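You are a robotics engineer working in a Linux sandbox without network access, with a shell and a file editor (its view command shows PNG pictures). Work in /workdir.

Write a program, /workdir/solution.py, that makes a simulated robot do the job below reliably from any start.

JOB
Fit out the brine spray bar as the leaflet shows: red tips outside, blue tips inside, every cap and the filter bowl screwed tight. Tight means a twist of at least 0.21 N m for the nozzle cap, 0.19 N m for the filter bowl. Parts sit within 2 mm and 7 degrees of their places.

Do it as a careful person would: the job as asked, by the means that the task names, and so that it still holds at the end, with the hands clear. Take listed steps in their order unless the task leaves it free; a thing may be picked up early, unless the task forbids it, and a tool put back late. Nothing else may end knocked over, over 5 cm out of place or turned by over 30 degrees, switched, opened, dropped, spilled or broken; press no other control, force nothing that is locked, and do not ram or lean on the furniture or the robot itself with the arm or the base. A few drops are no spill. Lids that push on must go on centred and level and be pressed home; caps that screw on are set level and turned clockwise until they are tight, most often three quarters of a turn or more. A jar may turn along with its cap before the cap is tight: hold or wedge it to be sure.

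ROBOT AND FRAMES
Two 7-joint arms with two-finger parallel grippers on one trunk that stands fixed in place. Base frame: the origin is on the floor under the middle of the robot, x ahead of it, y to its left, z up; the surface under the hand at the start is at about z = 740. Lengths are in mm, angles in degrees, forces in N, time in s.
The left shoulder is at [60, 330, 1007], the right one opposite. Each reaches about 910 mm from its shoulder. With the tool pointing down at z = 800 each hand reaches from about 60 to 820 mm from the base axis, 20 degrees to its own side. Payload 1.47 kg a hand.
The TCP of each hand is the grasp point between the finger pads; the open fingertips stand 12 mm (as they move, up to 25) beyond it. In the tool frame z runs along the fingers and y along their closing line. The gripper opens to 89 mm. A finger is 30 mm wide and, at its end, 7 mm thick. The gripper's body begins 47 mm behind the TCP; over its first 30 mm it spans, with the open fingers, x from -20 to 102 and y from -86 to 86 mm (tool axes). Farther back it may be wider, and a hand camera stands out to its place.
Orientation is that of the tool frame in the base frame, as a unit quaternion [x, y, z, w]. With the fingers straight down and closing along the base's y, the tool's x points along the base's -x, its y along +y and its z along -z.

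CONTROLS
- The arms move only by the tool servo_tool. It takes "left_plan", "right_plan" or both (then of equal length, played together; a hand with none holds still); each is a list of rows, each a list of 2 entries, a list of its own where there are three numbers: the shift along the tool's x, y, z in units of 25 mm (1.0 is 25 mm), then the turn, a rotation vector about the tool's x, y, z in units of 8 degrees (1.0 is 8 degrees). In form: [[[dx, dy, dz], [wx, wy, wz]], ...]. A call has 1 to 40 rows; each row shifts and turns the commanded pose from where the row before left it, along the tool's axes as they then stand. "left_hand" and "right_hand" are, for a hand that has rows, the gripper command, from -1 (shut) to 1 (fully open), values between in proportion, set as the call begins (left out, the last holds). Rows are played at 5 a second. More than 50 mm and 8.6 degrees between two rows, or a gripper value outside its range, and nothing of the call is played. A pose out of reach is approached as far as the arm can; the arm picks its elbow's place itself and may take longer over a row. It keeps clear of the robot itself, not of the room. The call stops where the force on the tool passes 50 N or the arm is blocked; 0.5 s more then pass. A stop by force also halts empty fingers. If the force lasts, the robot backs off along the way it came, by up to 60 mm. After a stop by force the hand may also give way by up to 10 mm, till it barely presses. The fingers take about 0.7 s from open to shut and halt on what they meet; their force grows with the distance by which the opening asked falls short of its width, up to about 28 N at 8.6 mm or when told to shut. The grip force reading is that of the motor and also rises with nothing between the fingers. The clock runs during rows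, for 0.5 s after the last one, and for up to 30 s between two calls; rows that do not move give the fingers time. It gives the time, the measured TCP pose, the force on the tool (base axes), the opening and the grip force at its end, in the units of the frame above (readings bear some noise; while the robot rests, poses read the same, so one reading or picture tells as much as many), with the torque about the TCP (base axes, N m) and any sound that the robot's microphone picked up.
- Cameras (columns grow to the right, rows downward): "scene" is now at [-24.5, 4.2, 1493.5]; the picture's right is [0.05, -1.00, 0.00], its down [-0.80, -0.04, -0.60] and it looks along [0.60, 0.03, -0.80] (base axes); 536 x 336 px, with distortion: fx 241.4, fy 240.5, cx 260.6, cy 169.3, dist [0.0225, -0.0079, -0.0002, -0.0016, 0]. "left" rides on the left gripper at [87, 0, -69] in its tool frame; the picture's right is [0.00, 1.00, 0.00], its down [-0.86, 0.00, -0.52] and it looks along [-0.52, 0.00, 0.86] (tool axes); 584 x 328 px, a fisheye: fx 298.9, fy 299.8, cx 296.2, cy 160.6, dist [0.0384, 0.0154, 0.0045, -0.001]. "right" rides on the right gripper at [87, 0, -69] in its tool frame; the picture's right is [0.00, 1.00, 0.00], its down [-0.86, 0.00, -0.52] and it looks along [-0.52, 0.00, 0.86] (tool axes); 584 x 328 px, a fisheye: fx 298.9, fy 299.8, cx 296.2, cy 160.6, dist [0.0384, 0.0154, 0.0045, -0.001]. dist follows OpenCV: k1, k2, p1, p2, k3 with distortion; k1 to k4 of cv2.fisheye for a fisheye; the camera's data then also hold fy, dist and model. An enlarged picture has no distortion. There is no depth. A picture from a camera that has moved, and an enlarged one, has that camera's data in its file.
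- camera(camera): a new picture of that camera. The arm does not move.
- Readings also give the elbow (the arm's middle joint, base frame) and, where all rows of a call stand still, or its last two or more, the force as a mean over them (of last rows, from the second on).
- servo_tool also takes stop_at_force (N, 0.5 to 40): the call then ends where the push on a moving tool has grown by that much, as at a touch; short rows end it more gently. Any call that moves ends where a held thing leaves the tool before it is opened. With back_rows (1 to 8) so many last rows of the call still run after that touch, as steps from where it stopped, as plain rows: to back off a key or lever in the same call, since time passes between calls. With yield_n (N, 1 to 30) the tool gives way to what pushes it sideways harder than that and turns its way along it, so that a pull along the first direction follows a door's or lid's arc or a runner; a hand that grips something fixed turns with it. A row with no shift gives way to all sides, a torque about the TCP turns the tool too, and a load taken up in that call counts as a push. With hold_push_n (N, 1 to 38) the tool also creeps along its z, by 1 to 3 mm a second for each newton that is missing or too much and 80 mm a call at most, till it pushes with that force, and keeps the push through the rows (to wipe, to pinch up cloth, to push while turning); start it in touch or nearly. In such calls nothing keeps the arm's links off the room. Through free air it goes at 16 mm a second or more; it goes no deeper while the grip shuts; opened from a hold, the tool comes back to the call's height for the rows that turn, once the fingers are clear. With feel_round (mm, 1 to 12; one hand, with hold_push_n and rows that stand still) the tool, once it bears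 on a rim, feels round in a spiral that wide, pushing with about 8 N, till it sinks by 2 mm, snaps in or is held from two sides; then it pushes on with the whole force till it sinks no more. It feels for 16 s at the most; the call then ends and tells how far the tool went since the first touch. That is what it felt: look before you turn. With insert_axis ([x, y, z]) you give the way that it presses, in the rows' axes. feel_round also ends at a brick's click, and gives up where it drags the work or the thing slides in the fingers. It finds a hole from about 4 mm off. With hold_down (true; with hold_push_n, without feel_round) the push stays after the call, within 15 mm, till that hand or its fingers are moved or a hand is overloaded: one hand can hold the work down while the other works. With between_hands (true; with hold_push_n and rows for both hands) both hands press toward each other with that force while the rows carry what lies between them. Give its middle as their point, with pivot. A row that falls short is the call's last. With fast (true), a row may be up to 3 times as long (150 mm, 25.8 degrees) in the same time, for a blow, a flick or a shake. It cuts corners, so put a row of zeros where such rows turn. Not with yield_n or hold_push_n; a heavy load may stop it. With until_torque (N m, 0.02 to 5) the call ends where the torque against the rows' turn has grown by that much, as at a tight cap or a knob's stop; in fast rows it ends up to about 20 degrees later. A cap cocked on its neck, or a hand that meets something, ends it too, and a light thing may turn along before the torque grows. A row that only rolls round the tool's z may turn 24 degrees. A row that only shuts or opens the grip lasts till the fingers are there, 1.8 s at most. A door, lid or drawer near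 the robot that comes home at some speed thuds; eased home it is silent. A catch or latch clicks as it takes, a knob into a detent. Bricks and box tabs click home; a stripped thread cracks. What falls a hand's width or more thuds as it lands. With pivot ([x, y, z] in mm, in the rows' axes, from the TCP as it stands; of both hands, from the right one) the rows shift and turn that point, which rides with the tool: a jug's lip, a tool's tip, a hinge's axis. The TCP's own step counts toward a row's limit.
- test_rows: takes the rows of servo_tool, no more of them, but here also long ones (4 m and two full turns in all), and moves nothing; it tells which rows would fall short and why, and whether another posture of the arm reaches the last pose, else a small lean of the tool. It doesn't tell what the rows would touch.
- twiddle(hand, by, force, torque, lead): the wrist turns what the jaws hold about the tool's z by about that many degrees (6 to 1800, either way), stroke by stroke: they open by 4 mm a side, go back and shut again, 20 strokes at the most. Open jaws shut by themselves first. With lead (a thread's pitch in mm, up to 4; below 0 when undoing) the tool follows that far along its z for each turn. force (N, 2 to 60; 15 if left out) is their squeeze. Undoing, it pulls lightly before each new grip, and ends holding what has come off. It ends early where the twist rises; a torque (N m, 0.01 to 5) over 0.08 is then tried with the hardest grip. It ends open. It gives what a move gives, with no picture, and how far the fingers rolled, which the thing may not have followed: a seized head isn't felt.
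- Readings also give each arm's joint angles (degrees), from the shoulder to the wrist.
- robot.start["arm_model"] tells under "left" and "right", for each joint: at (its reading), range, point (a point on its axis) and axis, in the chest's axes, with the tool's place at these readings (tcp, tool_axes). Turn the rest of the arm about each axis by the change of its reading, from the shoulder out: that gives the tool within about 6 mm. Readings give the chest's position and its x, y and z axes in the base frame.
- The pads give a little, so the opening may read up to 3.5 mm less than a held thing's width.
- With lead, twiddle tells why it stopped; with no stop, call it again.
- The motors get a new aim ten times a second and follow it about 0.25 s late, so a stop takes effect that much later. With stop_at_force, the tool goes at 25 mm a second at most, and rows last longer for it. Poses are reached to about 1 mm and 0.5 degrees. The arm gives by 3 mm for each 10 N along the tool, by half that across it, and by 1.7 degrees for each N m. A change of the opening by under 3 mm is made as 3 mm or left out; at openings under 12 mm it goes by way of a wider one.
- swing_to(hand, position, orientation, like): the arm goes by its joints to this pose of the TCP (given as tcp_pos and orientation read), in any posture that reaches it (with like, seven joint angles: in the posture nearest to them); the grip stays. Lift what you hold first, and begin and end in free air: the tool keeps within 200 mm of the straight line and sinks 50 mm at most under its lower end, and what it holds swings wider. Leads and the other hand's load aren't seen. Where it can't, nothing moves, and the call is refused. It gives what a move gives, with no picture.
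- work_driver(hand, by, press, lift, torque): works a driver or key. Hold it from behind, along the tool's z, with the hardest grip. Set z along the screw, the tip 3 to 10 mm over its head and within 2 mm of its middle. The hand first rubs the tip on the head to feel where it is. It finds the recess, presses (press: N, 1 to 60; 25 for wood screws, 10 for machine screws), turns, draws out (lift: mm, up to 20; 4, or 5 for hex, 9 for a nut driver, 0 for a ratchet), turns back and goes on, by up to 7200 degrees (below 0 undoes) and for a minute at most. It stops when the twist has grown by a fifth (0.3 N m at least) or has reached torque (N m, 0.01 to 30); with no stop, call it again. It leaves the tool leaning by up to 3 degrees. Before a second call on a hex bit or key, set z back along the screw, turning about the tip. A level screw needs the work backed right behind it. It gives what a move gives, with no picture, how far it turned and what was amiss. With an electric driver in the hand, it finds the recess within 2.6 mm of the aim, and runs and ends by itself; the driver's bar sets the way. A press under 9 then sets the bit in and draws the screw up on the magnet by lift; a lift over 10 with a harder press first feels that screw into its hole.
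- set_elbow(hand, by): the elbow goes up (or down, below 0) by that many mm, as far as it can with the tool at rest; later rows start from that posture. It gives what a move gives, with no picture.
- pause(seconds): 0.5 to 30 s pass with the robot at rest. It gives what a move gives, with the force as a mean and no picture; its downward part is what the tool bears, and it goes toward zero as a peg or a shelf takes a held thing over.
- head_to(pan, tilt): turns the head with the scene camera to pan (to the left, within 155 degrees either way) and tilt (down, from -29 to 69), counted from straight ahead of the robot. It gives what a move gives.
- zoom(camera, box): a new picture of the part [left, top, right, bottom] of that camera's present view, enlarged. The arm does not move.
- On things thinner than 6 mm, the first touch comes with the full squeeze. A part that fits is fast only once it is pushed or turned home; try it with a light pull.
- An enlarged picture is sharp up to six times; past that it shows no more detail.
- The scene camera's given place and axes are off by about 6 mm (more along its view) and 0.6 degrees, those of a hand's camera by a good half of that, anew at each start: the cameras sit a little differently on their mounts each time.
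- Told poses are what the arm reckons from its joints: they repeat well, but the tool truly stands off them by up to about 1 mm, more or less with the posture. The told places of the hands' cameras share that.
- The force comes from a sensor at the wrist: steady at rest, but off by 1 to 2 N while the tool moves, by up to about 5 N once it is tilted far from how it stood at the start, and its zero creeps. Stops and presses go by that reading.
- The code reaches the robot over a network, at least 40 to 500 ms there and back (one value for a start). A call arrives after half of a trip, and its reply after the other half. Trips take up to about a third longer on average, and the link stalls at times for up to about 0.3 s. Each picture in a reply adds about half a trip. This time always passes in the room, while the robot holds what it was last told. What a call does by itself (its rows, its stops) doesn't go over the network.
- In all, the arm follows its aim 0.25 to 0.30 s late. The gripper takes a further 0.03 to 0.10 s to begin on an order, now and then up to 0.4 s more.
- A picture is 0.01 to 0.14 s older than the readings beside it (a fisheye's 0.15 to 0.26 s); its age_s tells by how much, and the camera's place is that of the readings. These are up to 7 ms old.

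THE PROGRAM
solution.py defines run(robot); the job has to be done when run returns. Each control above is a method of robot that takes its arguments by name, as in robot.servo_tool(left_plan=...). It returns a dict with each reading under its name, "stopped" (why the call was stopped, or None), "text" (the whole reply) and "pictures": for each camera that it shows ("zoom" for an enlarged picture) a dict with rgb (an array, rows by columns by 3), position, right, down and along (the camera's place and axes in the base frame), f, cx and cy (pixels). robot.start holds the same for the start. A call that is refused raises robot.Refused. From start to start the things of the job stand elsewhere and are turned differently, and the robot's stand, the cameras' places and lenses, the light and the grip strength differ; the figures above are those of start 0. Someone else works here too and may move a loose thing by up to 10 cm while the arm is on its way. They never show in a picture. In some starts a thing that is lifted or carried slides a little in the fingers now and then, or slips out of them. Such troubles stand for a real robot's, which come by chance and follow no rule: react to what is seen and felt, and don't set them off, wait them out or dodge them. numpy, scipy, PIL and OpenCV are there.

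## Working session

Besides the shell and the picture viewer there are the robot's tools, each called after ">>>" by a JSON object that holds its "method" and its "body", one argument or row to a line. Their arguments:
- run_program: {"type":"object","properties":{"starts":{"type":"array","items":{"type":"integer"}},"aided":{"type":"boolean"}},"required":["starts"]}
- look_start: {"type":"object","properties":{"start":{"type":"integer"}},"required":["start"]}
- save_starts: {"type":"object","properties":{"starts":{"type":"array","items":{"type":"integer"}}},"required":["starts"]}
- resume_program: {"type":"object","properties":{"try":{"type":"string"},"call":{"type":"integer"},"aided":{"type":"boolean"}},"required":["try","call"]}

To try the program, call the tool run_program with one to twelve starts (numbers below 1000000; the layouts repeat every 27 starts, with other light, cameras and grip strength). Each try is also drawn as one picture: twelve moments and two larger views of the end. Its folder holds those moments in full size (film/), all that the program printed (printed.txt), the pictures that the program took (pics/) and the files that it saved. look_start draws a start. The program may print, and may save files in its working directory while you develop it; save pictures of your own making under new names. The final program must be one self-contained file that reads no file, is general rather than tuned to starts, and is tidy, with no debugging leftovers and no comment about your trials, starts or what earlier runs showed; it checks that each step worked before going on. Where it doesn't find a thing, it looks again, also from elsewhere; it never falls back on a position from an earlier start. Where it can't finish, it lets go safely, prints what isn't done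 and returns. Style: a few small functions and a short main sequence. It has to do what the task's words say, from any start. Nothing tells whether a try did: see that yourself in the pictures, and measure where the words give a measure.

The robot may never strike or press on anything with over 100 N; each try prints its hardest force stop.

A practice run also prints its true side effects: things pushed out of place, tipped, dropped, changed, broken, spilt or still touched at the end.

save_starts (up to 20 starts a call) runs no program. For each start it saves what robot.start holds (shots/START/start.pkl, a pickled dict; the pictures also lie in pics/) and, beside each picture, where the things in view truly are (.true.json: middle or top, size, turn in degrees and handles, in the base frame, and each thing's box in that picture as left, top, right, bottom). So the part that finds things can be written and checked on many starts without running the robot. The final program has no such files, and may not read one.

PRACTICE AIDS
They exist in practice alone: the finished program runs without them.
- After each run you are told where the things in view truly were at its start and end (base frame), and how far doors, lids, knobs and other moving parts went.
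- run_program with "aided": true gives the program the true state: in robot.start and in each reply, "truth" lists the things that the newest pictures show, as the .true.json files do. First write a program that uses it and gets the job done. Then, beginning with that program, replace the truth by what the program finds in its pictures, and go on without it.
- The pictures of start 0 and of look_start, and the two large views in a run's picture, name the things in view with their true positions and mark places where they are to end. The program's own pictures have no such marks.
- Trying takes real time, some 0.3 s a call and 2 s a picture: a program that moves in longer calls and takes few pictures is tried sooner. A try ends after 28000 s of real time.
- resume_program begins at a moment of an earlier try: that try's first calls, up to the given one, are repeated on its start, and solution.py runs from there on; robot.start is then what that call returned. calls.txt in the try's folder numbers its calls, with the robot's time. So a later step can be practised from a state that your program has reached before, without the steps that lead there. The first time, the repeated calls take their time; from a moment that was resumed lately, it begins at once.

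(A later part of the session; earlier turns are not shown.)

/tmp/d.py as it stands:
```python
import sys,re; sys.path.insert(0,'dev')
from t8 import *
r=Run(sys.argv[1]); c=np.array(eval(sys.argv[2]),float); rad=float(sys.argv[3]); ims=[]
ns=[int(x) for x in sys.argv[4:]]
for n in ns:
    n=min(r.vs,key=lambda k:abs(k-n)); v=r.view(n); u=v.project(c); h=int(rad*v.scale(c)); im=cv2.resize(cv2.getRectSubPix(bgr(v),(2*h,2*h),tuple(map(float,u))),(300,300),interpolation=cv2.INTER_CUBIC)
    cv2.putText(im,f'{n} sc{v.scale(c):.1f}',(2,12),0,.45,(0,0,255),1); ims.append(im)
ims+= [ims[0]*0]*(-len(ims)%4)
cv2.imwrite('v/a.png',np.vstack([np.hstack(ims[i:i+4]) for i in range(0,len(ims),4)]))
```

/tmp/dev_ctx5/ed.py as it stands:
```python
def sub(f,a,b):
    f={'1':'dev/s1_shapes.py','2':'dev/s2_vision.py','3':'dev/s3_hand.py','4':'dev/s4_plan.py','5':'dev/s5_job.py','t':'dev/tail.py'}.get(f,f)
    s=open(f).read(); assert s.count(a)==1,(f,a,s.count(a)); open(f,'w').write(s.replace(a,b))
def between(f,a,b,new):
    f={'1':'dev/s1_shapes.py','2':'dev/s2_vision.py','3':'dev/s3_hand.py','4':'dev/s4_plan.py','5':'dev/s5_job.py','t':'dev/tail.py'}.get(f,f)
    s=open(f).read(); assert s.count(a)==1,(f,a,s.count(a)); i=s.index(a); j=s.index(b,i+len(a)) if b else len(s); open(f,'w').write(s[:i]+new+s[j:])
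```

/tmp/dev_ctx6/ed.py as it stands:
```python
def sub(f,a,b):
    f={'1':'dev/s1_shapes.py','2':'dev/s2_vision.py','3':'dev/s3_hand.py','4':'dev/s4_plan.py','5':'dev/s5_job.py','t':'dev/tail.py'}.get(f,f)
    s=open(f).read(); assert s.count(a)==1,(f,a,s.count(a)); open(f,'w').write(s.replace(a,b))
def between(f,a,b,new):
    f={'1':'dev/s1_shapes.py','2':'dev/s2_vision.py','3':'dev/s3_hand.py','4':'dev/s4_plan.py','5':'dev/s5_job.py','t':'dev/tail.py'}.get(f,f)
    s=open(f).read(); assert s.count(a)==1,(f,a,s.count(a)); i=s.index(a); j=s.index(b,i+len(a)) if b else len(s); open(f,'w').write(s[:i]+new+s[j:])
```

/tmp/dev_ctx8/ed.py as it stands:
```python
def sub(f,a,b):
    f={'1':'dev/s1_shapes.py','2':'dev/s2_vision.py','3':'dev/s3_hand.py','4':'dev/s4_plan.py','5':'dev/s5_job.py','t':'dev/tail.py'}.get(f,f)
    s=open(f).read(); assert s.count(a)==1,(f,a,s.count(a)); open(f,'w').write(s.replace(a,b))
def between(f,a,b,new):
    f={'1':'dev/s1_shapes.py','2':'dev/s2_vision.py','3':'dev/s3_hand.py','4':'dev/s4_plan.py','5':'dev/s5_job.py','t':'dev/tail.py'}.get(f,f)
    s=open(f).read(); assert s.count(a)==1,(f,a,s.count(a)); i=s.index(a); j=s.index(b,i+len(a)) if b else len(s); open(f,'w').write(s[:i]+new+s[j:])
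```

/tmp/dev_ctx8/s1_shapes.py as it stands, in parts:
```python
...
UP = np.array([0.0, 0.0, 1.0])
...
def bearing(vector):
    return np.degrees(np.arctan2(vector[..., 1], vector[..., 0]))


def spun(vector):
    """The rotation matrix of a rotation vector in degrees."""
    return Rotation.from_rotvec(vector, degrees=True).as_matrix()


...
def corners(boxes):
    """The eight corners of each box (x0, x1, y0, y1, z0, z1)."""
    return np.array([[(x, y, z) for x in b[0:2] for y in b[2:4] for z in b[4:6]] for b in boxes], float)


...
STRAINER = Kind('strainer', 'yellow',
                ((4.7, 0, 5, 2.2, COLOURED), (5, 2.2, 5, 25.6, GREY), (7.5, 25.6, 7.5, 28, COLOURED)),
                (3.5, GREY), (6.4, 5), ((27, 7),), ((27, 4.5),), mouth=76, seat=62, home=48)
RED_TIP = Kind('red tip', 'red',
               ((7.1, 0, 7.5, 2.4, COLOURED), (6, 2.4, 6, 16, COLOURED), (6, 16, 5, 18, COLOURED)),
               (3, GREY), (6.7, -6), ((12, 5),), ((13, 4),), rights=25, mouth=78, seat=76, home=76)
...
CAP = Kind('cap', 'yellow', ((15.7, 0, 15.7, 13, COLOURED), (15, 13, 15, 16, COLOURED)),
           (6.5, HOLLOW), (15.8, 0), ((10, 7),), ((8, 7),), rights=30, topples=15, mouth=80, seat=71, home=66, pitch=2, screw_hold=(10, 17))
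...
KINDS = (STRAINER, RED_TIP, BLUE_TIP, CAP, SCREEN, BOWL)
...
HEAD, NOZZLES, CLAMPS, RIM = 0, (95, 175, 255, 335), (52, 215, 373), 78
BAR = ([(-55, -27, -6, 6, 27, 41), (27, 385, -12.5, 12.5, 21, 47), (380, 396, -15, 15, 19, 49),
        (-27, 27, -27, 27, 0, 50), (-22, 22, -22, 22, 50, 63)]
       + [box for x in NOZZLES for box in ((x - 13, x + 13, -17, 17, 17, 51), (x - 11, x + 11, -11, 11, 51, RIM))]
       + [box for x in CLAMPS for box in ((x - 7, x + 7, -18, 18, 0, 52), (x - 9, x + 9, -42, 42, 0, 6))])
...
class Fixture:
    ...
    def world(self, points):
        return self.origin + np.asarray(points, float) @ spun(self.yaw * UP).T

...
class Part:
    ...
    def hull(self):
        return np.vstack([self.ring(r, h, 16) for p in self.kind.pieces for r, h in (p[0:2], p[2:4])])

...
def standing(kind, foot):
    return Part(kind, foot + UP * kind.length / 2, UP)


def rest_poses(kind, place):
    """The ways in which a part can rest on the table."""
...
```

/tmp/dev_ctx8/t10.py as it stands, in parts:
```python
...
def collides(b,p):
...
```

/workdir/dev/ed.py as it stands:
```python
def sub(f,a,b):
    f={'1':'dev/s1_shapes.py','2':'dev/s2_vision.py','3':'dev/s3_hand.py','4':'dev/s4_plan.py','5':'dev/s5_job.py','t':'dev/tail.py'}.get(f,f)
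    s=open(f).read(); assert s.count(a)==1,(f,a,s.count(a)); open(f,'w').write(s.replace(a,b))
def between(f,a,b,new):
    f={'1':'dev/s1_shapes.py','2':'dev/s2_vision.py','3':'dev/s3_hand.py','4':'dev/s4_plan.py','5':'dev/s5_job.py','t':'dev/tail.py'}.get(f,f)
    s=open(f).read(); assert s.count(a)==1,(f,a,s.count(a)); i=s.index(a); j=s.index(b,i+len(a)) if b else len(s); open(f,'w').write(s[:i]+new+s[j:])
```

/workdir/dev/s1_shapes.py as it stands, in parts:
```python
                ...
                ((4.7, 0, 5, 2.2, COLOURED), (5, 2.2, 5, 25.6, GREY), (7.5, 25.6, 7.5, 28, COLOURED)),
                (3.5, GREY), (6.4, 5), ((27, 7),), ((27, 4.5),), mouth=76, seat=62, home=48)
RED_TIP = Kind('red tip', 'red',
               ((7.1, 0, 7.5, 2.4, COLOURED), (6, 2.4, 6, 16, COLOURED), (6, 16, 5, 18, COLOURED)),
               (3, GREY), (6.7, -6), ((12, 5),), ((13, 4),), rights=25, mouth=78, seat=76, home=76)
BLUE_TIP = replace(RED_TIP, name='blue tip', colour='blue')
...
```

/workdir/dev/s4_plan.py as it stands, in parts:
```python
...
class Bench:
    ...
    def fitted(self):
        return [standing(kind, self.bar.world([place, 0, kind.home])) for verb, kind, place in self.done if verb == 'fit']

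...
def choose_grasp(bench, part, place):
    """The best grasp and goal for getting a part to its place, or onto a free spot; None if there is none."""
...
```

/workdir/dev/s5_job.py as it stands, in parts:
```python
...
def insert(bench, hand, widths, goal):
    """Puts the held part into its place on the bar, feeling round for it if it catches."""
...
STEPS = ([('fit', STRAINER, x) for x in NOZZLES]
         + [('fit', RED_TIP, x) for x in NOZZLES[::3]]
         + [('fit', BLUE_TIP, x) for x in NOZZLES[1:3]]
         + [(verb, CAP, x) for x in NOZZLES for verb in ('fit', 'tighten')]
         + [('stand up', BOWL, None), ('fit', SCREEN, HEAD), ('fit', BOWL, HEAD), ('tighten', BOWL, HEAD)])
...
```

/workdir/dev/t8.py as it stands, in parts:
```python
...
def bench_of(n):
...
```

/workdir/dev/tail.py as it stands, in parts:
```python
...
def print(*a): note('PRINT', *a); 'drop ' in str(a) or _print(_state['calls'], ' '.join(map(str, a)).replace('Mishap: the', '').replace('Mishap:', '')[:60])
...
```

```bash
cd /workdir; W=215 dev/lg 034_start10 20 430 "place_fix|elbow|settle|grip |examine|detect|take_stock|park|refine|inspect|recover|> work|! work|> look_at" | head -70
```

```text
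 40 847 choose_grasp <strainer [473.99, -21.16, 746.4] t85.0 b128 s0.80> 335 -> None (2.9s)
 40 847 choose_drag <strainer [473.99, -21.16, 746.4] t85.0 b128 s0.80> -> (G[left [486. -21.2 774.1 180. 0. 0. ] rel220 (0, 0) heldNone c0], Goal[[496.5 -60.1] None 0.0]) (3.0s)
 45 869 <look_at -> <strainer [471.91, -23.87, 746.4] t85.0 b138 s0.85> 
 45 869 choose_grasp <strainer [471.91, -23.87, 746.4] t85.0 b138 s0.85> 335 -> None (2.0s)
 45 869 choose_drag <strainer [471.91, -23.87, 746.4] t85.0 b138 s0.85> -> (G[left [492.1 -31.4 773.1 180. 0. 0. ] rel220 (0, 0) heldNone c0], Goal[[494.4 -62.8] None 0.0]) (2.5s)
 45 869 > drag G[left [492.1 -31.4 773.1 180. 0. 0. ] rel220 (0, 0) heldNone c0] Goal[[494.4 -62.8] None 0.0]
 48 882 feel [492.1 -31.4 781.6 180. 0. 0. ] -> False at [492.3 -30.7 780.8 180.1 0. 0. ] w0.0 F[0.1, 0.2, 0.3] Tz0.0 q[3, 41, 42, 104, -35, 49, 63] e1203 
 49 885 stopped: in row 9 (left hand): the force on the tool changed by as much as w 
 49 885 feel [492.1 -31.4 771.1 180. 0. 0. ] -> True at [492.6 -31.5 774.9 180.1 0. 0. ] w0.0 F[0.0, 0.3, 1.2] Tz-0.01 q[4, 42, 42, 104, -36, 49, 63] e1201 
 50 891 move -> False at [515.2 -69.9 764.4 180.1 0. 0. ] w0.0 F[-1.7, 2.6, 5.7] Tz0.01 q[11, 49, 39, 92, -36, 53, 63] e1169 
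 51 893 move -> False at [514.8 -70.3 787.9 180.1 0. 0. ] w0.0 F[0.0, 0.1, 0.0] Tz-0.01 q[10, 46, 40, 92, -34, 55, 62] e1180 
 55 898 ! look_at Trouble('the strainer is no longer where it was')
 55 898 ! drag Trouble('the strainer is no longer where it was')
 55 898 PRINT Mishap: the strainer is no longer where it was.
 88 980 choose_grasp <strainer [471.92, -26.1, 746.4] t85.0 b134 s0.54> 335 -> None (2.7s)
 88 980 choose_drag <strainer [471.92, -26.1, 746.4] t85.0 b134 s0.54> -> (G[right [490.1 -40.1 773.1 150. 0. 0. ] rel116 (0, 0) heldNone c0], Goal[[506.4 -55. ] None 0.0]) (4.4s)
 91 996 <look_at -> <strainer [474.49, -21.13, 746.4] t85.0 b124 s0.61> 
 91 996 choose_grasp <strainer [474.49, -21.13, 746.4] t85.0 b124 s0.61> 335 -> None (2.7s)
 91 996 choose_drag <strainer [474.49, -21.13, 746.4] t85.0 b124 s0.61> -> (G[left [492.5 -28.3 773.1 10. 0. 0. ] rel50 (0, 0) heldNone c0], Goal[[497. -60.1] None 0.0]) (3.4s)
 91 996 > drag G[left [492.5 -28.3 773.1 10. 0. 0. ] rel50 (0, 0) heldNone c0] Goal[[497. -60.1] None 0.0]
 96 1023 feel [492.5 -28.3 781.6 10. 0. 0. ] -> False at [491.4 -28. 781.9 9.8 0.1 -0.1] w0.0 F[-0.1, 0.1, 0.2] Tz0.01 q[9, 37, 35, 105, -28, 47, -112] e1215 
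 97 1026 stopped: in row 10 (left hand): the force on the tool changed by as much as 
 97 1026 feel [492.5 -28.3 771.1 10. 0. 0. ] -> True at [491.2 -28.1 775.1 9.9 0.1 -0. ] w0.0 F[-0.5, 0.2, 0.9] Tz0.0 q[9, 38, 34, 105, -29, 46, -112] e1212 
 98 1032 move -> False at [514.3 -66.8 764.5 9.8 0.1 -0. ] w0.0 F[-1.1, 1.9, 3.5] Tz-0.02 q[15, 46, 32, 93, -30, 50, -111] e1180 
 99 1034 move -> False at [514.5 -66.1 788.1 9.8 0.1 -0.1] w0.0 F[0.0, 0.2, 0.2] Tz0.0 q[14, 43, 34, 93, -29, 52, -112] e1190 
 103 1039 ! look_at Trouble('the strainer is no longer where it was')
 103 1039 ! drag Trouble('the strainer is no longer where it was')
 103 1039 PRINT Mishap: the strainer is no longer where it was.
 120 1085 unfold -> None at [285.3 -571.4 1050.1 133.1 0. -0.1] w44.7 F[0.4, 0.1, -0.1] Tz-0.02 q[-44, -29, -2, 130, -1, 79, 1] e1288 
 147 1139 choose_grasp <strainer [475.46, -21.67, 746.4] t85.0 b119 s0.54> 335 -> None (2.7s)
 150 1157 choose_grasp <filter screen [510.87, 31.34, 752.5] t90.0 b16 s0.48> None -> (G[left [512.8 31.9 767.5 16.2 0. 0. ] rel50 (37, 24) held[2. 0. 15.] c32], Goal[[549.6 420. ] None 90]) (7.4s)
 154 1170 <look_at -> <filter screen [509.73, 40.11, 752.5] t90.0 b9 s0.85> 
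 155 1170 choose_grasp <filter screen [509.73, 40.11, 752.5] t90.0 b9 s0.85> None -> (G[left [507. 39.7 772.2 9.2 0. 20. ] rel42 (37, 24) held[-9.4 0. 17.6] c31], Goal[[549.6 420. ] None 90]) (6.0s)
 155 1170 > take G[left [507. 39.7 772.2 9.2 0. 20. ] rel42 (37, 24) held[-9.4 0. 17.6] c31]
 168 1197 > set_down left (37, 24) Goal[[549.6 420. ] None 90]
 174 1207 feel [546.6 411.6 785. 70. 0. 0. ] -> False at [547. 411.2 784.5 69.8 0.1 -0.1] w24.3 F[-0.1, 0.2, 0.0] Tz0.01 q[-46, 26, 38, 122, -25, 40, -102] e1251 
 175 1209 stopped: in row 6 (left hand): the force on the tool changed by as much as w 
 175 1209 feel [546.6 411.6 775. 70. 0. 0. ] -> True at [546.6 411.5 780. 69.8 0.1 -0.1] w24.3 F[-0.3, -0.1, 0.7] Tz0.01 q[-46, 27, 37, 122, -26, 39, -101] e1250 
 180 1216 <look_at -> <filter screen [549.29, 419.06, 752.48] t90.1 b69 s0.93> 
 180 1216 choose_grasp <strainer [475.46, -21.67, 746.4] t85.0 b119 s0.54> 335 -> None (2.7s)
 180 1216 choose_drag <strainer [475.46, -21.67, 746.4] t85.0 b119 s0.54> -> (G[right [487.5 -21.7 774.1 360. 0. 0. ] rel324 (0, 0) heldNone c0], Goal[[498. -60.6] None 0.0]) (3.8s)
 186 1241 <look_at -> <strainer [475.46, -21.67, 746.4] t85.0 b119 s0.54> 
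 186 1241 choose_grasp <strainer [475.46, -21.67, 746.4] t85.0 b119 s0.54> 335 -> None (2.7s)
 186 1241 choose_drag <strainer [475.46, -21.67, 746.4] t85.0 b119 s0.54> -> (G[right [487.5 -21.7 774.1 360. 0. 0. ] rel324 (0, 0) heldNone c0], Goal[[498. -60.6] None 0.0]) (3.8s)
 186 1241 > drag G[right [487.5 -21.7 774.1 360. 0. 0. ] rel324 (0, 0) heldNone c0] Goal[[498. -60.6] None 0.0]
 189 1256 feel [487.5 -21.7 782.6 360. 0. 0. ] -> False at [488.4 -21.2 784.5 359.8 0. -0.1] w0.0 F[0.2, 0.3, -0.1] Tz0.0 q[27, 26, 10, 115, -7, 39, -139] e1247 
 190 1259 stopped: in row 12 (right hand): the force on the tool changed by as much as 
 190 1259 feel [487.5 -21.7 772.1 360. 0. 0. ] -> True at [488.8 -21. 775.4 359.8 0. 0. ] w0.0 F[0.0, 0.1, 0.4] Tz0.0 q[27, 28, 10, 115, -7, 38, -139] e1243 
 191 1266 move -> False at [510.8 -59. 764.4 359.7 0.2 0. ] w0.0 F[-1.0, 2.4, 3.9] Tz-0.04 q[22, 28, 9, 116, -7, 36, -144] e1240 
 192 1267 move -> False at [511.2 -60.3 788. 359.7 0.1 -0.1] w0.0 F[0.1, 0.1, 0.0] Tz-0.01 q[22, 26, 10, 115, -6, 40, -144] e1249 
 196 1272 ! look_at Trouble('the strainer is no longer where it was')
 196 1272 ! drag Trouble('the strainer is no longer where it was')
 196 1272 PRINT Mishap: the strainer is no longer where it was.
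 225 1340 unfold -> None at [209.7 624.5 1050.5 242.9 0.1 0.1] w0.0 F[-0.3, 0.9, 0.0] Tz0.01 q[-67, -29, 3, 130, 2, 79, -2] e1288 
 275 1434 PRINT Mishap: no strainer was found.
 318 1530 choose_grasp <strainer [471.52, -25.41, 746.4] t85.0 b132 s0.58> 335 -> None (2.6s)
 318 1530 choose_drag <strainer [471.52, -25.41, 746.4] t85.0 b132 s0.58> -> (G[right [494.8 -39.4 770.1 340. 0. 12. ] rel306 (0, 0) heldNone c0], Goal[[513.8 -40.8] None 0.0]) (5.5s)
 321 1548 <look_at -> <strainer [471.52, -25.41, 746.4] t85.0 b132 s0.58> 
 321 1548 choose_grasp <strainer [471.52, -25.41, 746.4] t85.0 b132 s0.58> 335 -> None (2.7s)
 321 1548 choose_drag <strainer [471.52, -25.41, 746.4] t85.0 b132 s0.58> -> (G[right [494.8 -39.4 770.1 340. 0. 12. ] rel306 (0, 0) heldNone c0], Goal[[513.8 -40.8] None 0.0]) (5.4s)
 321 1548 > drag G[right [494.8 -39.4 770.1 340. 0. 12. ] rel306 (0, 0) heldNone c0] Goal[[513.8 -40.8] None 0.0]
 324 1565 feel [494.8 -39.4 778.6 340. 0. 12. ] -> False at [494. -39.2 778.6 339.9 0.1 12. ] w0.0 F[-0.1, 0.5, -0.2] Tz0.0 q[-18, 48, 57, 106, -35, 57, -106] e1181 
 325 1568 stopped: in row 11 (right hand): the force on the tool changed by as much as 
 325 1568 feel [494.8 -39.4 768.1 340. 0. 12. ] -> True at [494.5 -39.3 771.7 339.9 0.1 12. ] w0.0 F[0.0, 0.2, 0.3] Tz0.0 q[-18, 49, 56, 106, -36, 57, -106] e1178 
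 326 1575 move -> False at [534.5 -53. 767.1 340.1 0.2 12.2] w0.0 F[-2.6, 1.6, 4.4] Tz0.01 q[-16, 52, 54, 98, -36, 60, -111] e1161 
 327 1576 move -> False at [535.6 -54.4 790.4 339.9 0.1 12.1] w0.0 F[-0.1, 0.2, -0.3] Tz-0.01 q[-17, 50, 55, 98, -34, 62, -111] e1172 
 331 1581 ! look_at Trouble('the strainer is no longer where it was')
 331 1581 ! drag Trouble('the strainer is no longer where it was')
 331 1581 PRINT Mishap: the strainer is no longer where it was.
 349 1626 unfold -> None at [285. -570.8 1049.9 133.1 -0.1 -0.2] w45.3 F[0.4, 0.0, -0.1] Tz-0.01 q[-44, -29, -2, 130, -1, 79, 1] e1288 
```

```bash
cd /workdir; W=215 dev/lg 034_start10 350 720 "place_fix|elbow|grip |examine|detect|take_stock|park|inspect|recover|> work|! |> look_at|unfold|feel|stopped|move ->|choose_drag|-> None \(" | head -50; rm -f v/a.png; python3 /tmp/d.py 034_start10 "(475,-21,746)" 55 45 55 196 331 375 420 469 515 562 612 657 690
```

```text
 351 1635 refine V351 <strainer [450.23, 124.93, 802.0] t0.0 b0 s0.00> -> <strainer [450.19, 124.9, 802.95] t0.4 b162 s1.00> 
 365 1661 choose_grasp <strainer [472.8, -23.56, 746.4] t85.0 b131 s0.53> 335 -> None (3.0s)
 370 1688 <look_at -> <strainer [474.1, -24.0, 746.4] t85.0 b129 s0.86> 
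 370 1688 choose_grasp <strainer [474.1, -24.0, 746.4] t85.0 b129 s0.86> 335 -> None (2.8s)
 371 1688 choose_grasp <strainer [407.51, -29.99, 754.0] t180.0 b-9 s0.44> None -> (G[left [407.5 -30. 786. 10. 0. 0. ] rel56 (27, 10) held[-0. -0. 32.] c34], Goal[[409.6 420. ] None 90]) (16.1s)
 371 1688 > take G[left [407.5 -30. 786. 10. 0. 0. ] rel56 (27, 10) held[-0. -0. 32.] c34]
 376 1722 refine V376 <strainer [407.51, -29.99, 754.0] t180.0 b-9 s0.44> -> <strainer [404.4, -29.85, 753.99] t180.0 b-86 s0.07> 
 376 1722 likeness -> -0.06 
 376 1722 PRINT Mishap: the strainer is not between the fingers.
 381 1736 refine V381 <strainer [449.22, -115.05, 802.0] t0.0 b0 s0.00> -> <strainer [449.22, -115.05, 802.0] t0.0 b0 s0.00> 
 383 1742 refine V383 <strainer [449.22, -115.05, 802.0] t0.0 b0 s0.00> -> <strainer [449.22, -115.05, 802.0] t0.0 b0 s0.00> 
 383 1742 refine V383 <strainer [449.22, -115.05, 802.0] t0.0 b0 s0.00> -> <strainer [448.23, -113.12, 807.9] t10.5 b114 s0.11> 
 386 1748 refine V386 <strainer [449.17, -34.85, 802.0] t0.0 b0 s0.00> -> <strainer [449.04, -34.84, 802.06] t0.7 b-159 s1.00> 
 389 1754 refine V389 <strainer [448.91, 45.12, 802.0] t0.0 b0 s0.00> -> <strainer [448.94, 45.15, 802.27] t0.5 b169 s1.00> 
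 394 1768 refine V394 <strainer [450.23, 124.93, 802.0] t0.0 b0 s0.00> -> <strainer [450.24, 124.97, 802.66] t0.3 b139 s1.00> 
 408 1795 choose_grasp <strainer [474.1, -24.0, 746.4] t85.0 b129 s0.86> 335 -> None (2.8s)
 414 1821 <look_at -> <strainer [474.15, -24.06, 746.4] t85.0 b129 s0.87> 
 414 1821 choose_grasp <strainer [474.15, -24.06, 746.4] t85.0 b129 s0.87> 335 -> None (2.8s)
 415 1821 choose_grasp <strainer [407.04, -29.82, 754.0] t180.0 b-16 s0.43> None -> (G[left [396.5 -31.7 783.8 190. 0. 50. ] rel237 (27, 10) held[-16. 0. 27.3] c35], Goal[[389.6 420. ] None 90]) (16.6s)
 415 1821 > take G[left [396.5 -31.7 783.8 190. 0. 50. ] rel237 (27, 10) held[-16. 0. 27.3] c35]
 421 1852 refine V421 <strainer [407.04, -29.82, 754.0] t180.0 b-16 s0.43> -> <strainer [407.04, -29.82, 754.0] t180.0 b-16 s0.00> 
 421 1852 likeness -> -0.00 
 421 1852 PRINT Mishap: the strainer is not between the fingers.
 426 1871 refine V426 <strainer [449.22, -115.05, 802.0] t0.0 b0 s0.00> -> <strainer [449.22, -115.05, 802.0] t0.0 b0 s0.00> 
 428 1877 refine V428 <strainer [449.22, -115.05, 802.0] t0.0 b0 s0.00> -> <strainer [449.22, -115.05, 802.0] t0.0 b0 s0.00> 
 428 1877 refine V428 <strainer [449.22, -115.05, 802.0] t0.0 b0 s0.00> -> <strainer [448.44, -113.03, 807.53] t13.7 b112 s0.12> 
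 431 1883 refine V431 <strainer [449.17, -34.85, 802.0] t0.0 b0 s0.00> -> <strainer [449.04, -34.84, 802.07] t0.8 b-170 s1.00> 
 434 1889 refine V434 <strainer [448.91, 45.12, 802.0] t0.0 b0 s0.00> -> <strainer [448.93, 45.1, 802.21] t0.6 b-146 s1.00> 
 439 1905 refine V439 <strainer [450.23, 124.93, 802.0] t0.0 b0 s0.00> -> <strainer [450.07, 124.92, 803.02] t1.0 b168 s1.00> 
 453 1935 choose_grasp <strainer [474.15, -24.06, 746.4] t85.0 b129 s0.87> 335 -> None (3.4s)
 459 1962 <look_at -> <strainer [473.91, -24.28, 746.4] t85.0 b129 s0.89> 
 459 1962 choose_grasp <strainer [473.91, -24.28, 746.4] t85.0 b129 s0.89> 335 -> None (3.3s)
 459 1962 > drag G[left [491.3 -27. 773.1 210. 0. 0. ] rel250 (0, 0) heldNone c0] Goal[[496.4 -63.3] None 0.0]
 464 1990 move -> False at [513.5 -66.1 764.5 210.2 -0.1 -0.1] w0.0 F[-0.7, 2.8, 3.6] Tz0.05 q[36, 40, 6, 94, -6, 46, 75] e1197 
 465 1992 move -> False at [513.8 -66.8 788.1 210.2 -0.1 -0.2] w0.0 F[-0.1, 1.0, 0.2] Tz0.02 q[36, 38, 7, 94, -5, 48, 75] e1206 
 469 1996 PRINT Mishap: the strainer is no longer where it was.
 474 2013 refine V474 <strainer [449.22, -115.05, 802.0] t0.0 b0 s0.00> -> <strainer [449.22, -115.05, 802.0] t0.0 b0 s0.00> 
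 476 2019 refine V476 <strainer [449.22, -115.05, 802.0] t0.0 b0 s0.00> -> <strainer [449.22, -115.05, 802.0] t0.0 b0 s0.00> 
 476 2019 refine V476 <strainer [449.22, -115.05, 802.0] t0.0 b0 s0.00> -> <strainer [448.19, -113.21, 807.73] t13.1 b118 s0.11> 
 479 2025 refine V479 <strainer [449.17, -34.85, 802.0] t0.0 b0 s0.00> -> <strainer [449.02, -34.84, 801.75] t0.9 b-163 s1.00> 
 482 2032 refine V482 <strainer [448.91, 45.12, 802.0] t0.0 b0 s0.00> -> <strainer [448.95, 45.16, 802.3] t0.3 b149 s1.00> 
 487 2048 refine V487 <strainer [450.23, 124.93, 802.0] t0.0 b0 s0.00> -> <strainer [450.25, 124.9, 802.66] t0.2 b79 s1.00> 
 502 2080 choose_grasp <strainer [474.96, -25.07, 746.4] t85.0 b128 s0.88> 335 -> None (3.4s)
 505 2098 <look_at -> <strainer [474.7, -24.84, 746.4] t85.0 b129 s0.89> 
 505 2098 choose_grasp <strainer [474.7, -24.84, 746.4] t85.0 b129 s0.89> 335 -> None (3.8s)
 505 2098 > drag G[right [492.1 -39.5 773.1 150. 0. 0. ] rel116 (0, 0) heldNone c0] Goal[[497.2 -63.8] None 0.0]
 510 2127 move -> False at [515.7 -77.8 764.2 149.8 -0.1 -0. ] w0.0 F[-2.2, 1.5, 4.8] Tz-0.01 q[12, 28, 17, 116, -13, 37, 68] e1240 
 511 2128 move -> False at [516. -78.7 787.9 149.8 -0. 0.1] w0.0 F[0.2, -0.1, -0.4] Tz-0.01 q[12, 26, 18, 116, -12, 40, 67] e1250 
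 515 2133 PRINT Mishap: the strainer is no longer where it was.
 520 2148 refine V520 <strainer [449.22, -115.05, 802.0] t0.0 b0 s0.00> -> <strainer [449.22, -115.05, 802.0] t0.0 b0 s0.00> 
```

View /workdir/v/a.png

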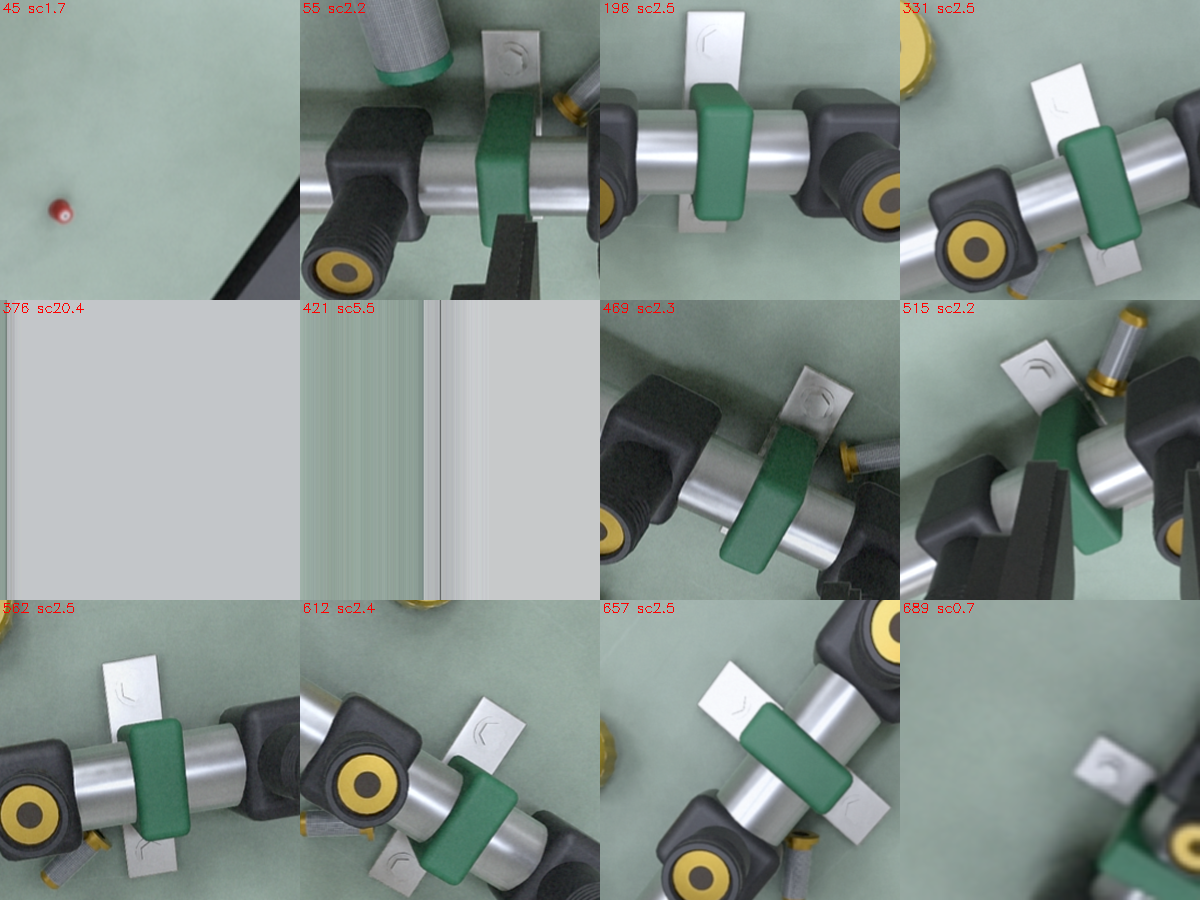

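```bash
cd /workdir; W=215 dev/lg 034_start10 545 720 "place_fix|elbow|grip |examine|detect|take_stock|park|inspect|recover|> work|! |> look_at|unfold|feel|stopped|move ->|choose_drag|-> None \(|802.0\] t0.0" | head -30; ls runs/034_start10/pics | sort -n | head -5
```

```text
 547 2208 choose_grasp <strainer [478.7, -21.57, 746.4] t85.0 b118 s0.47> 335 -> None (3.9s)
 552 2243 <look_at -> <strainer [478.7, -21.57, 746.4] t85.0 b118 s0.47> 
 552 2243 choose_grasp <strainer [478.7, -21.57, 746.4] t85.0 b118 s0.47> 335 -> None (3.7s)
 552 2243 > drag G[left [500.5 -34.3 770.1 -10. 0. 12. ] rel30 (0, 0) heldNone c0] Goal[[513.2 -50.5] None 0.0]
 557 2276 move -> False at [535.4 -63.3 766.9 -9.8 0. 12. ] w0.0 F[-1.7, 2.8, 3.7] Tz0.08 q[17, 56, 33, 72, -23, 69, -140] e1133 
 558 2278 move -> False at [535.1 -63.4 790.6 -9.8 0. 12. ] w0.0 F[-0.2, 1.6, 0.2] Tz0.06 q[16, 54, 34, 72, -22, 72, -140] e1143 
 562 2283 PRINT Mishap: the strainer is no longer where it was.
 596 2364 choose_grasp <strainer [476.56, -26.38, 746.4] t85.0 b125 s0.66> 335 -> None (3.7s)
 602 2396 <look_at -> <strainer [476.56, -26.38, 746.4] t85.0 b125 s0.66> 
 602 2396 choose_grasp <strainer [476.56, -26.38, 746.4] t85.0 b125 s0.66> 335 -> None (3.7s)
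 602 2396 > drag G[left [491.1 -18. 771.1 30. 0. 12. ] rel69 (0, 0) heldNone c0] Goal[[518.8 -41.8] None 0.0]
 607 2424 move -> False at [531.1 -35.3 767.1 30. 0.1 11.9] w0.0 F[-1.8, 2.6, 3.3] Tz0.06 q[13, 46, 27, 90, -11, 54, -109] e1177 
 608 2426 move -> False at [531. -34.8 791.3 30. 0.1 11.9] w0.0 F[-0.1, 1.7, -0.1] Tz0.04 q[12, 44, 28, 90, -10, 56, -110] e1188 
 612 2431 PRINT Mishap: the strainer is no longer where it was.
 644 2512 choose_grasp <strainer [476.51, -26.27, 746.4] t85.0 b125 s0.62> 335 -> None (3.8s)
 647 2534 <look_at -> <strainer [475.19, -26.47, 746.39] t85.0 b124 s0.64> 
 647 2534 choose_grasp <strainer [475.19, -26.47, 746.39] t85.0 b124 s0.64> 335 -> None (3.6s)
 647 2534 > drag G[right [492.2 -48.6 770.1 310. 0. 12. ] rel277 (0, 0) heldNone c0] Goal[[517.5 -41.9] None 0.0]
 652 2567 move -> False at [532.9 -60.7 767.1 310.1 0.2 12. ] w0.0 F[-2.7, 1.7, 4.7] Tz0.0 q[24, 32, 2, 108, 15, 44, -115] e1227 
 653 2568 move -> False at [533.3 -62.1 789.9 310.1 0.2 11.9] w0.0 F[0.1, 0.1, -0.6] Tz0.01 q[24, 30, 2, 108, 14, 46, -115] e1236 
 657 2574 PRINT Mishap: the strainer is no longer where it was.
 690 2647 choose_grasp <strainer [488.85, -36.84, 754.0] t0.0 b48 s0.63> 335 -> (G[right [494.9 -47.2 785.1 120. 0. 0. ] rel87 (20, 15) held[-12. 0. 31.1] c11], Goal[[449.2 -115.1] 335 0.0]) (19.9s)
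 693 2676 <look_at -> <strainer [488.05, -35.94, 754.0] t0.0 b-59 s0.96> 
 694 2676 choose_grasp <strainer [488.05, -35.94, 754.0] t0.0 b-59 s0.96> 335 -> (G[right [494. -46.3 785.1 120. 0. 0. ] rel87 (20, 15) held[-12. 0. 31.1] c12], Goal[[449.2 -115.1] 335 0.0]) (21.4s)
 694 2676 > take G[right [494. -46.3 785.1 120. 0. 0. ] rel87 (20, 15) held[-12. 0. 31.1] c12]
 700 2709 refine V700 <strainer [488.05, -35.94, 754.0] t0.0 b-59 s0.96> -> <strainer [487.45, -35.6, 753.98] t0.1 b-69 s0.98> 
 700 2709 refine V700 <strainer [487.45, -35.6, 753.98] t0.1 b-69 s0.98> -> <strainer [487.34, -35.41, 753.77] t0.1 b-70 s0.99> 
 704 2713 settle [493.4 -46. 785.1 120. 0. 0. ] -> None at [494.2 -46.8 785.3 119.6 0.3 -0.2] w20.1 F[0.2, -0.3, -0.6] Tz0.0 q[-8, 33, 44, 115, -33, 45, 116] e1231 
 707 2717 > insert right (20, 15) Goal[[449.2 -115.1] 335 0.0]
 710 2721 refine V710 <strainer [449.31, -115.51, 869.19] t0.1 b-120 s0.98> -> <strainer [449.46, -115.63, 869.19] t0.1 b-61 s0.94> 
446_zoom.json
446_zoom.png
448_left.json
448_left.png
449_right.json
```

```bash
cd /workdir; cat dev/t10.py; sed -i 's|p=load_pic(sorted(glob.glob(f.{s.dir}/pics/\*_zoom.png.),key=lambda f:int(f.split(./.)\[-1\].split(._.)\[0\]))\[sorted(s.vs).index(n)\])|F=sorted(glob.glob(f"{s.dir}/pics/*_zoom.png"),key=lambda f:int(f.split("/")[-1].split("_")[0])); p=load_pic(F[sorted(s.vs).index(n)+max(len(F)-len(s.vs),0)])|' dev/lib.py; grep -n "load_pic(F" dev/lib.py | cut -c1-80
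```

```text
# Monte Carlo of dropped parts
import sys; sys.path.insert(0,'dev')
from t8 import *
def collides(b,p):
    H=p.hull(); loc=lambda f:(H-f.origin)@spun(f.yaw*UP)
    for f in b.fixtures():
        L=loc(f)
        for x0,x1,y0,y1,z0,z1 in f.boxes:
            if x1-x0==y1-y0: 
                if ((np.hypot(L[:,0]-(x0+x1)/2,L[:,1]-(y0+y1)/2)<(x1-x0)/2)&(L[:,2]>z0-1)).any(): return True
            elif ((L[:,0]>x0)&(L[:,0]<x1)&(L[:,1]>y0)&(L[:,1]<y1)&(L[:,2]>z0-1)&(L[:,2]<z1)).any(): return True
    return bool(b.loose) and gaps(columns_of(b.loose),np.vstack([H,p.middle])).min()<.5
def settle_(part):
    k=part.kind
    if part.tilt<45: return standing(k,raised(part.at(0),TABLE))
    h,s=k.lying; return Part(k,raised(part.middle,TABLE+h),heading(bearing(part.axis))*np.cos(np.radians(s))+UP*np.sin(np.radians(s)))
def case(seed):
    rng=np.random.default_rng(seed)
    while True:
        n=int(rng.integers(20)); b=bench_of(n)
        if not b.block.origin[0]: continue
        step=int(rng.choice([0,1,2,3,4,5,6,7,8,9,10,11,13,14])); part=None
        for kind,place in STEPS[:step+1]:
            ps=[p for p in b.loose if p.kind is kind]
            if place is None: continue
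            part=min(ps,key=lambda p:p.middle@heading(b.bar.yaw)) if ps else None
            if part: b.loose.remove(part)
            if (kind,place)!=STEPS[step]: b.fitted.append(standing(kind,b.bar.world([place,0,kind.home])))
        if not part: continue
        for _ in range(50):
            f=np.clip(rng.uniform(-.3,1.1),0,1); xy=part.middle+f*(b.bar.world([place,0,0])-part.middle)+rng.normal(0,15+20*f,3)
            R=rest_poses(kind,xy); r=rng.random(); p=R[1] if r<.3 else R[0] if r<.4 else R[rng.integers(2,len(R))]
            if not collides(b,p):
                if 30<p.tilt<150:
                    d=rng.choice([-1,1]); R_={STRAINER:70,BOWL:350,SCREEN:3000,CAP:3000}.get(kind,-60)*(-1 if kind is BOWL else 1)
                    for _ in range(int(rng.uniform(0,150))):
                        c=p.middle-unit(p.axis*[1,1,0])*R_; T=spun(UP*np.degrees(d/R_)); q=replace(p,middle=c+T@(p.middle-c),axis=T@p.axis)
                        if collides(b,q) or ((q.middle-b.bar.origin)@heading(b.bar.yaw+90))<-225: break
                        p=q
                b.loose.append(p); return n,b,p,kind,place
def solve(b,part,kind,place):
    s=''
    for _ in range(6):
        try: g,goal=choose_move(b,[part],place)
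        except Trouble: return s+' NO'
        if g.held is None:
            s+=f' DRAG(l{g.pose[5]:.0f} d{(bearing(goal.spot-part.middle)-b.bar.yaw)%360:.0f})'; b.loose.remove(part); part=replace(part,middle=goal.spot); b.loose.append(part); continue
        s+=f' [{g.total:.0f}]{"" if g.part is part else "N"}{g.hand.side[0]}(r{g.pose[4]:.0f}l{g.pose[5]:.0f},x{g.held.middle[0]:.0f},k{abs(g.held.axis[1]):.1f})'
        if goal.place is not None: return s
        pose=setting(g.hand,g.held,g.widths,goal,b.columns(without=g.part))[1]; b.loose.remove(g.part); new=g.held.moved(tool_axes(pose),pose[:3]); s+=f'>{new.tilt:.0f}'
        new=settle_(new); b.loose.append(new)
        if g.part is part: part=new
    return s+' LOOP NO'
if __name__=='__main__':
    for seed in (range(int(sys.argv[1]),int(sys.argv[2])) if len(sys.argv)==3 else map(int,sys.argv[2:])):
        n,b,p,kind,place=case(seed); t=time.time(); loc=((p.middle-b.bar.origin)@spun(b.bar.yaw*UP))[:2].round()
        print(seed,n,kind.name,f't{p.tilt:.0f} b{(bearing(p.axis)-b.bar.yaw)%360:.0f}',loc,solve(b,p,kind,place),f'{time.time()-t:.0f}s',flush=True)
36:        F=sorted(glob.glob(f"{s.dir}/pics/*_zoom.png"),key=lambda f:int(f.spl
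```

```bash
cd /workdir; python3 - <<'E'
import sys; sys.path.insert(0,'dev')
from ed import *
sub('dev/t10.py',"        for kind,place in STEPS[:step+1]:","        S=[s[1:] for s in STEPS if s[0]!='tighten']\n        for kind,place in S[:step+1]:")
sub('dev/t10.py',"if (kind,place)!=STEPS[step]: b.fitted.append(standing(kind,b.bar.world([place,0,kind.home])))","if (kind,place)!=S[step]: b.done.add(('fit',kind,place))")
E
cat > dev/t15.py <<'E'
# parts lying close by the bar: is there a first grasp?
import sys; sys.path.insert(0,'dev')
from t10 import *
def near(seed):
    rng=np.random.default_rng(seed)
    while True:
        n=int(rng.integers(20)); b=bench_of(n)
        if not b.block.origin[0]: continue
        kind=(STRAINER,RED_TIP,STRAINER,RED_TIP,CAP)[seed%5]; b.loose=[p for p in b.loose if KINDS.index(p.kind)>KINDS.index(kind)]
        if kind is not STRAINER: b.done={('fit',k,x) for k in (STRAINER,RED_TIP) for x in NOZZLES if k is STRAINER or kind is CAP or rng.random()<.4}
        for _ in range(200):
            R=rest_poses(kind,b.bar.world([rng.uniform(30,390),rng.choice([-1,1])*rng.uniform(12,38),0])); p=R[rng.integers(2,len(R))] if rng.random()<.75 else R[rng.integers(2)]
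            if not collides(b,p): b.loose.append(p); return n,b,p
if __name__=='__main__':
    ok=Counter(); bad=[]
    for seed in (range(int(sys.argv[1]),int(sys.argv[2])) if len(sys.argv)==3 else map(int,sys.argv[2:])):
        n,b,p=near(seed); loc=((p.middle-b.bar.origin)@spun(b.bar.yaw*UP))[:2].round().astype(int).tolist(); m=choose_grasp(b,p,None); ok[p.kind.name,bool(m)]+=1
        if not m: bad.append(f'{seed}:{p.kind.name[:3]}{loc}t{p.tilt:.0f}b{(bearing(p.axis)-b.bar.yaw)%360:.0f}'.replace(' ',''))
    print(sorted(ok.items()),*bad)
E
export OMP_NUM_THREADS=1; time (python3 dev/t15.py 0 30 & python3 dev/t15.py 30 60; wait)
```

```text
[(('cap', False), 1), (('cap', True), 5), (('red tip', False), 9), (('red tip', True), 3), (('strainer', False), 7), (('strainer', True), 5)] 0:str[127,13]t85b150 2:str[137,-33]t85b210 3:red[186,-24]t96b330 7:str[353,32]t85b105 8:red[171,-23]t96b90 9:cap[133,28]t180b270 11:red[254,22]t96b240 13:red[188,-33]t96b45 15:str[324,21]t85b240 16:red[319,-17]t96b270 18:red[74,-20]t96b330 20:str[252,-26]t85b240 21:red[273,17]t96b270 22:str[102,-14]t85b90 23:red[337,17]t96b120 26:red[93,25]t96b120 27:str[143,15]t85b240
[(('cap', False), 2), (('cap', True), 4), (('red tip', False), 4), (('red tip', True), 8), (('strainer', False), 6), (('strainer', True), 6)] 30:str[184,-14]t85b165 32:str[195,20]t85b270 33:red[159,-32]t96b225 36:red[81,-21]t96b90 37:str[268,14]t85b180 38:red[271,22]t96b120 42:str[188,34]t85b150 44:cap[123,-23]t180b270 55:str[343,18]t85b300 57:str[86,-23]t85b15 58:red[81,-20]t96b360 59:cap[88,-12]t180b270/workdir/dev/s4_plan.py:228: RuntimeWarning: invalid value encountered in arcsin
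  roll, lean = np.degrees(np.arcsin(held.axis[1])), righting(held) - np.clip(righting(held), -goal.tilt, goal.tilt)
/workdir/dev/s4_plan.py:228: RuntimeWarning: invalid value encountered in arcsin
  roll, lean = np.degrees(np.arcsin(held.axis[1])), righting(held) - np.clip(righting(held), -goal.tilt, goal.tilt)

real	2m8.132s
user	3m27.361s
sys	0m13.598s
```

```bash
cd /workdir; python3 - <<'E'
import sys; sys.path.insert(0,'dev')
from ed import *
sub('1',"((27, 7),), ((27, 4.5),), mouth=76","((27, 7),), ((27, 4.5), (1.5, 3.5)), mouth=76")
sub('1',"((12, 5),), ((13, 4),), rights=25","((12, 5),), ((13, 4), (1.2, 5.5), (15.5, 4.5)), rights=25")
sub('4',"np.degrees(np.arcsin(held.axis[1]))","np.degrees(np.arcsin(held.axis[1].clip(-1, 1)))")
E
export OMP_NUM_THREADS=1; time (python3 dev/t15.py - 0 2 3 7 8 9 11 13 15 16 18 20 21 22 23 & python3 dev/t15.py - 26 27 30 32 33 36 37 38 42 44 55 57 58 59; wait)
cat > /tmp/g.py <<'E'
import sys; sys.path.insert(0,'dev')
from t15 import *
ims=[]
for seed in map(int,sys.argv[1:]):
    n,b,p=near(seed); T=spun(b.bar.yaw*UP); c=(p.middle-b.bar.origin)@T; im=np.full((200,200,3),255,np.uint8); px=lambda P:((((P-b.bar.origin)@T)[:,:2]-[c[0],0])*[1.8,-1.8]+100).astype(np.int32)
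    for box,C in zip(BAR,b.bar.world(corners(BAR))):
        if box[1]-box[0]==box[3]-box[2]: cv2.circle(im,tuple(px(C.mean(0)[None])[0].tolist()),int(box[3]*1.8),(0,0,0))
        else: cv2.polylines(im,[cv2.convexHull(px(C))],True,(0,0,0))
    for q in b.loose: cv2.polylines(im,[cv2.convexHull(px(q.hull()))],True,(0,0,255) if q is p else (0,160,0))
    cv2.putText(im,f'{seed} {p.kind.name[:3]} t{p.tilt:.0f}',(2,12),0,.45,(255,0,0)); ims.append(im)
ims+=[ims[0]*0]*(-len(ims)%6); cv2.imwrite('v/a.png',np.vstack([np.hstack(ims[i:i+6]) for i in range(0,len(ims),6)]))
E
```

```text
[(('cap', False), 1), (('red tip', False), 6), (('red tip', True), 2), (('strainer', False), 6)] 0:str[127,13]t85b150 2:str[137,-33]t85b210 3:red[186,-24]t96b330 7:str[353,32]t85b105 9:cap[133,28]t180b270 11:red[254,22]t96b240 13:red[188,-33]t96b45 15:str[324,21]t85b240 16:red[319,-17]t96b270 18:red[74,-20]t96b330 20:str[252,-26]t85b240 22:str[102,-14]t85b90 23:red[337,17]t96b120
[(('cap', False), 2), (('red tip', False), 4), (('red tip', True), 1), (('strainer', False), 7)] 26:red[93,25]t96b120 27:str[143,15]t85b240 30:str[184,-14]t85b165 32:str[195,20]t85b270 33:red[159,-32]t96b225 37:str[268,14]t85b180 38:red[271,22]t96b120 42:str[188,34]t85b150 44:cap[123,-23]t180b270 55:str[343,18]t85b300 57:str[86,-23]t85b15 58:red[81,-20]t96b360 59:cap[88,-12]t180b270
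real	1m7.904s
user	2m8.860s
sys	0m4.868s
```

```bash
cd /workdir; rm -f v/a.png; python3 /tmp/g.py 0 2 3 7 9 11 13 15 16 18 20 22 23 26 27 30 32 33 37 38 42 44 55 57
```

```text
(no output)
```

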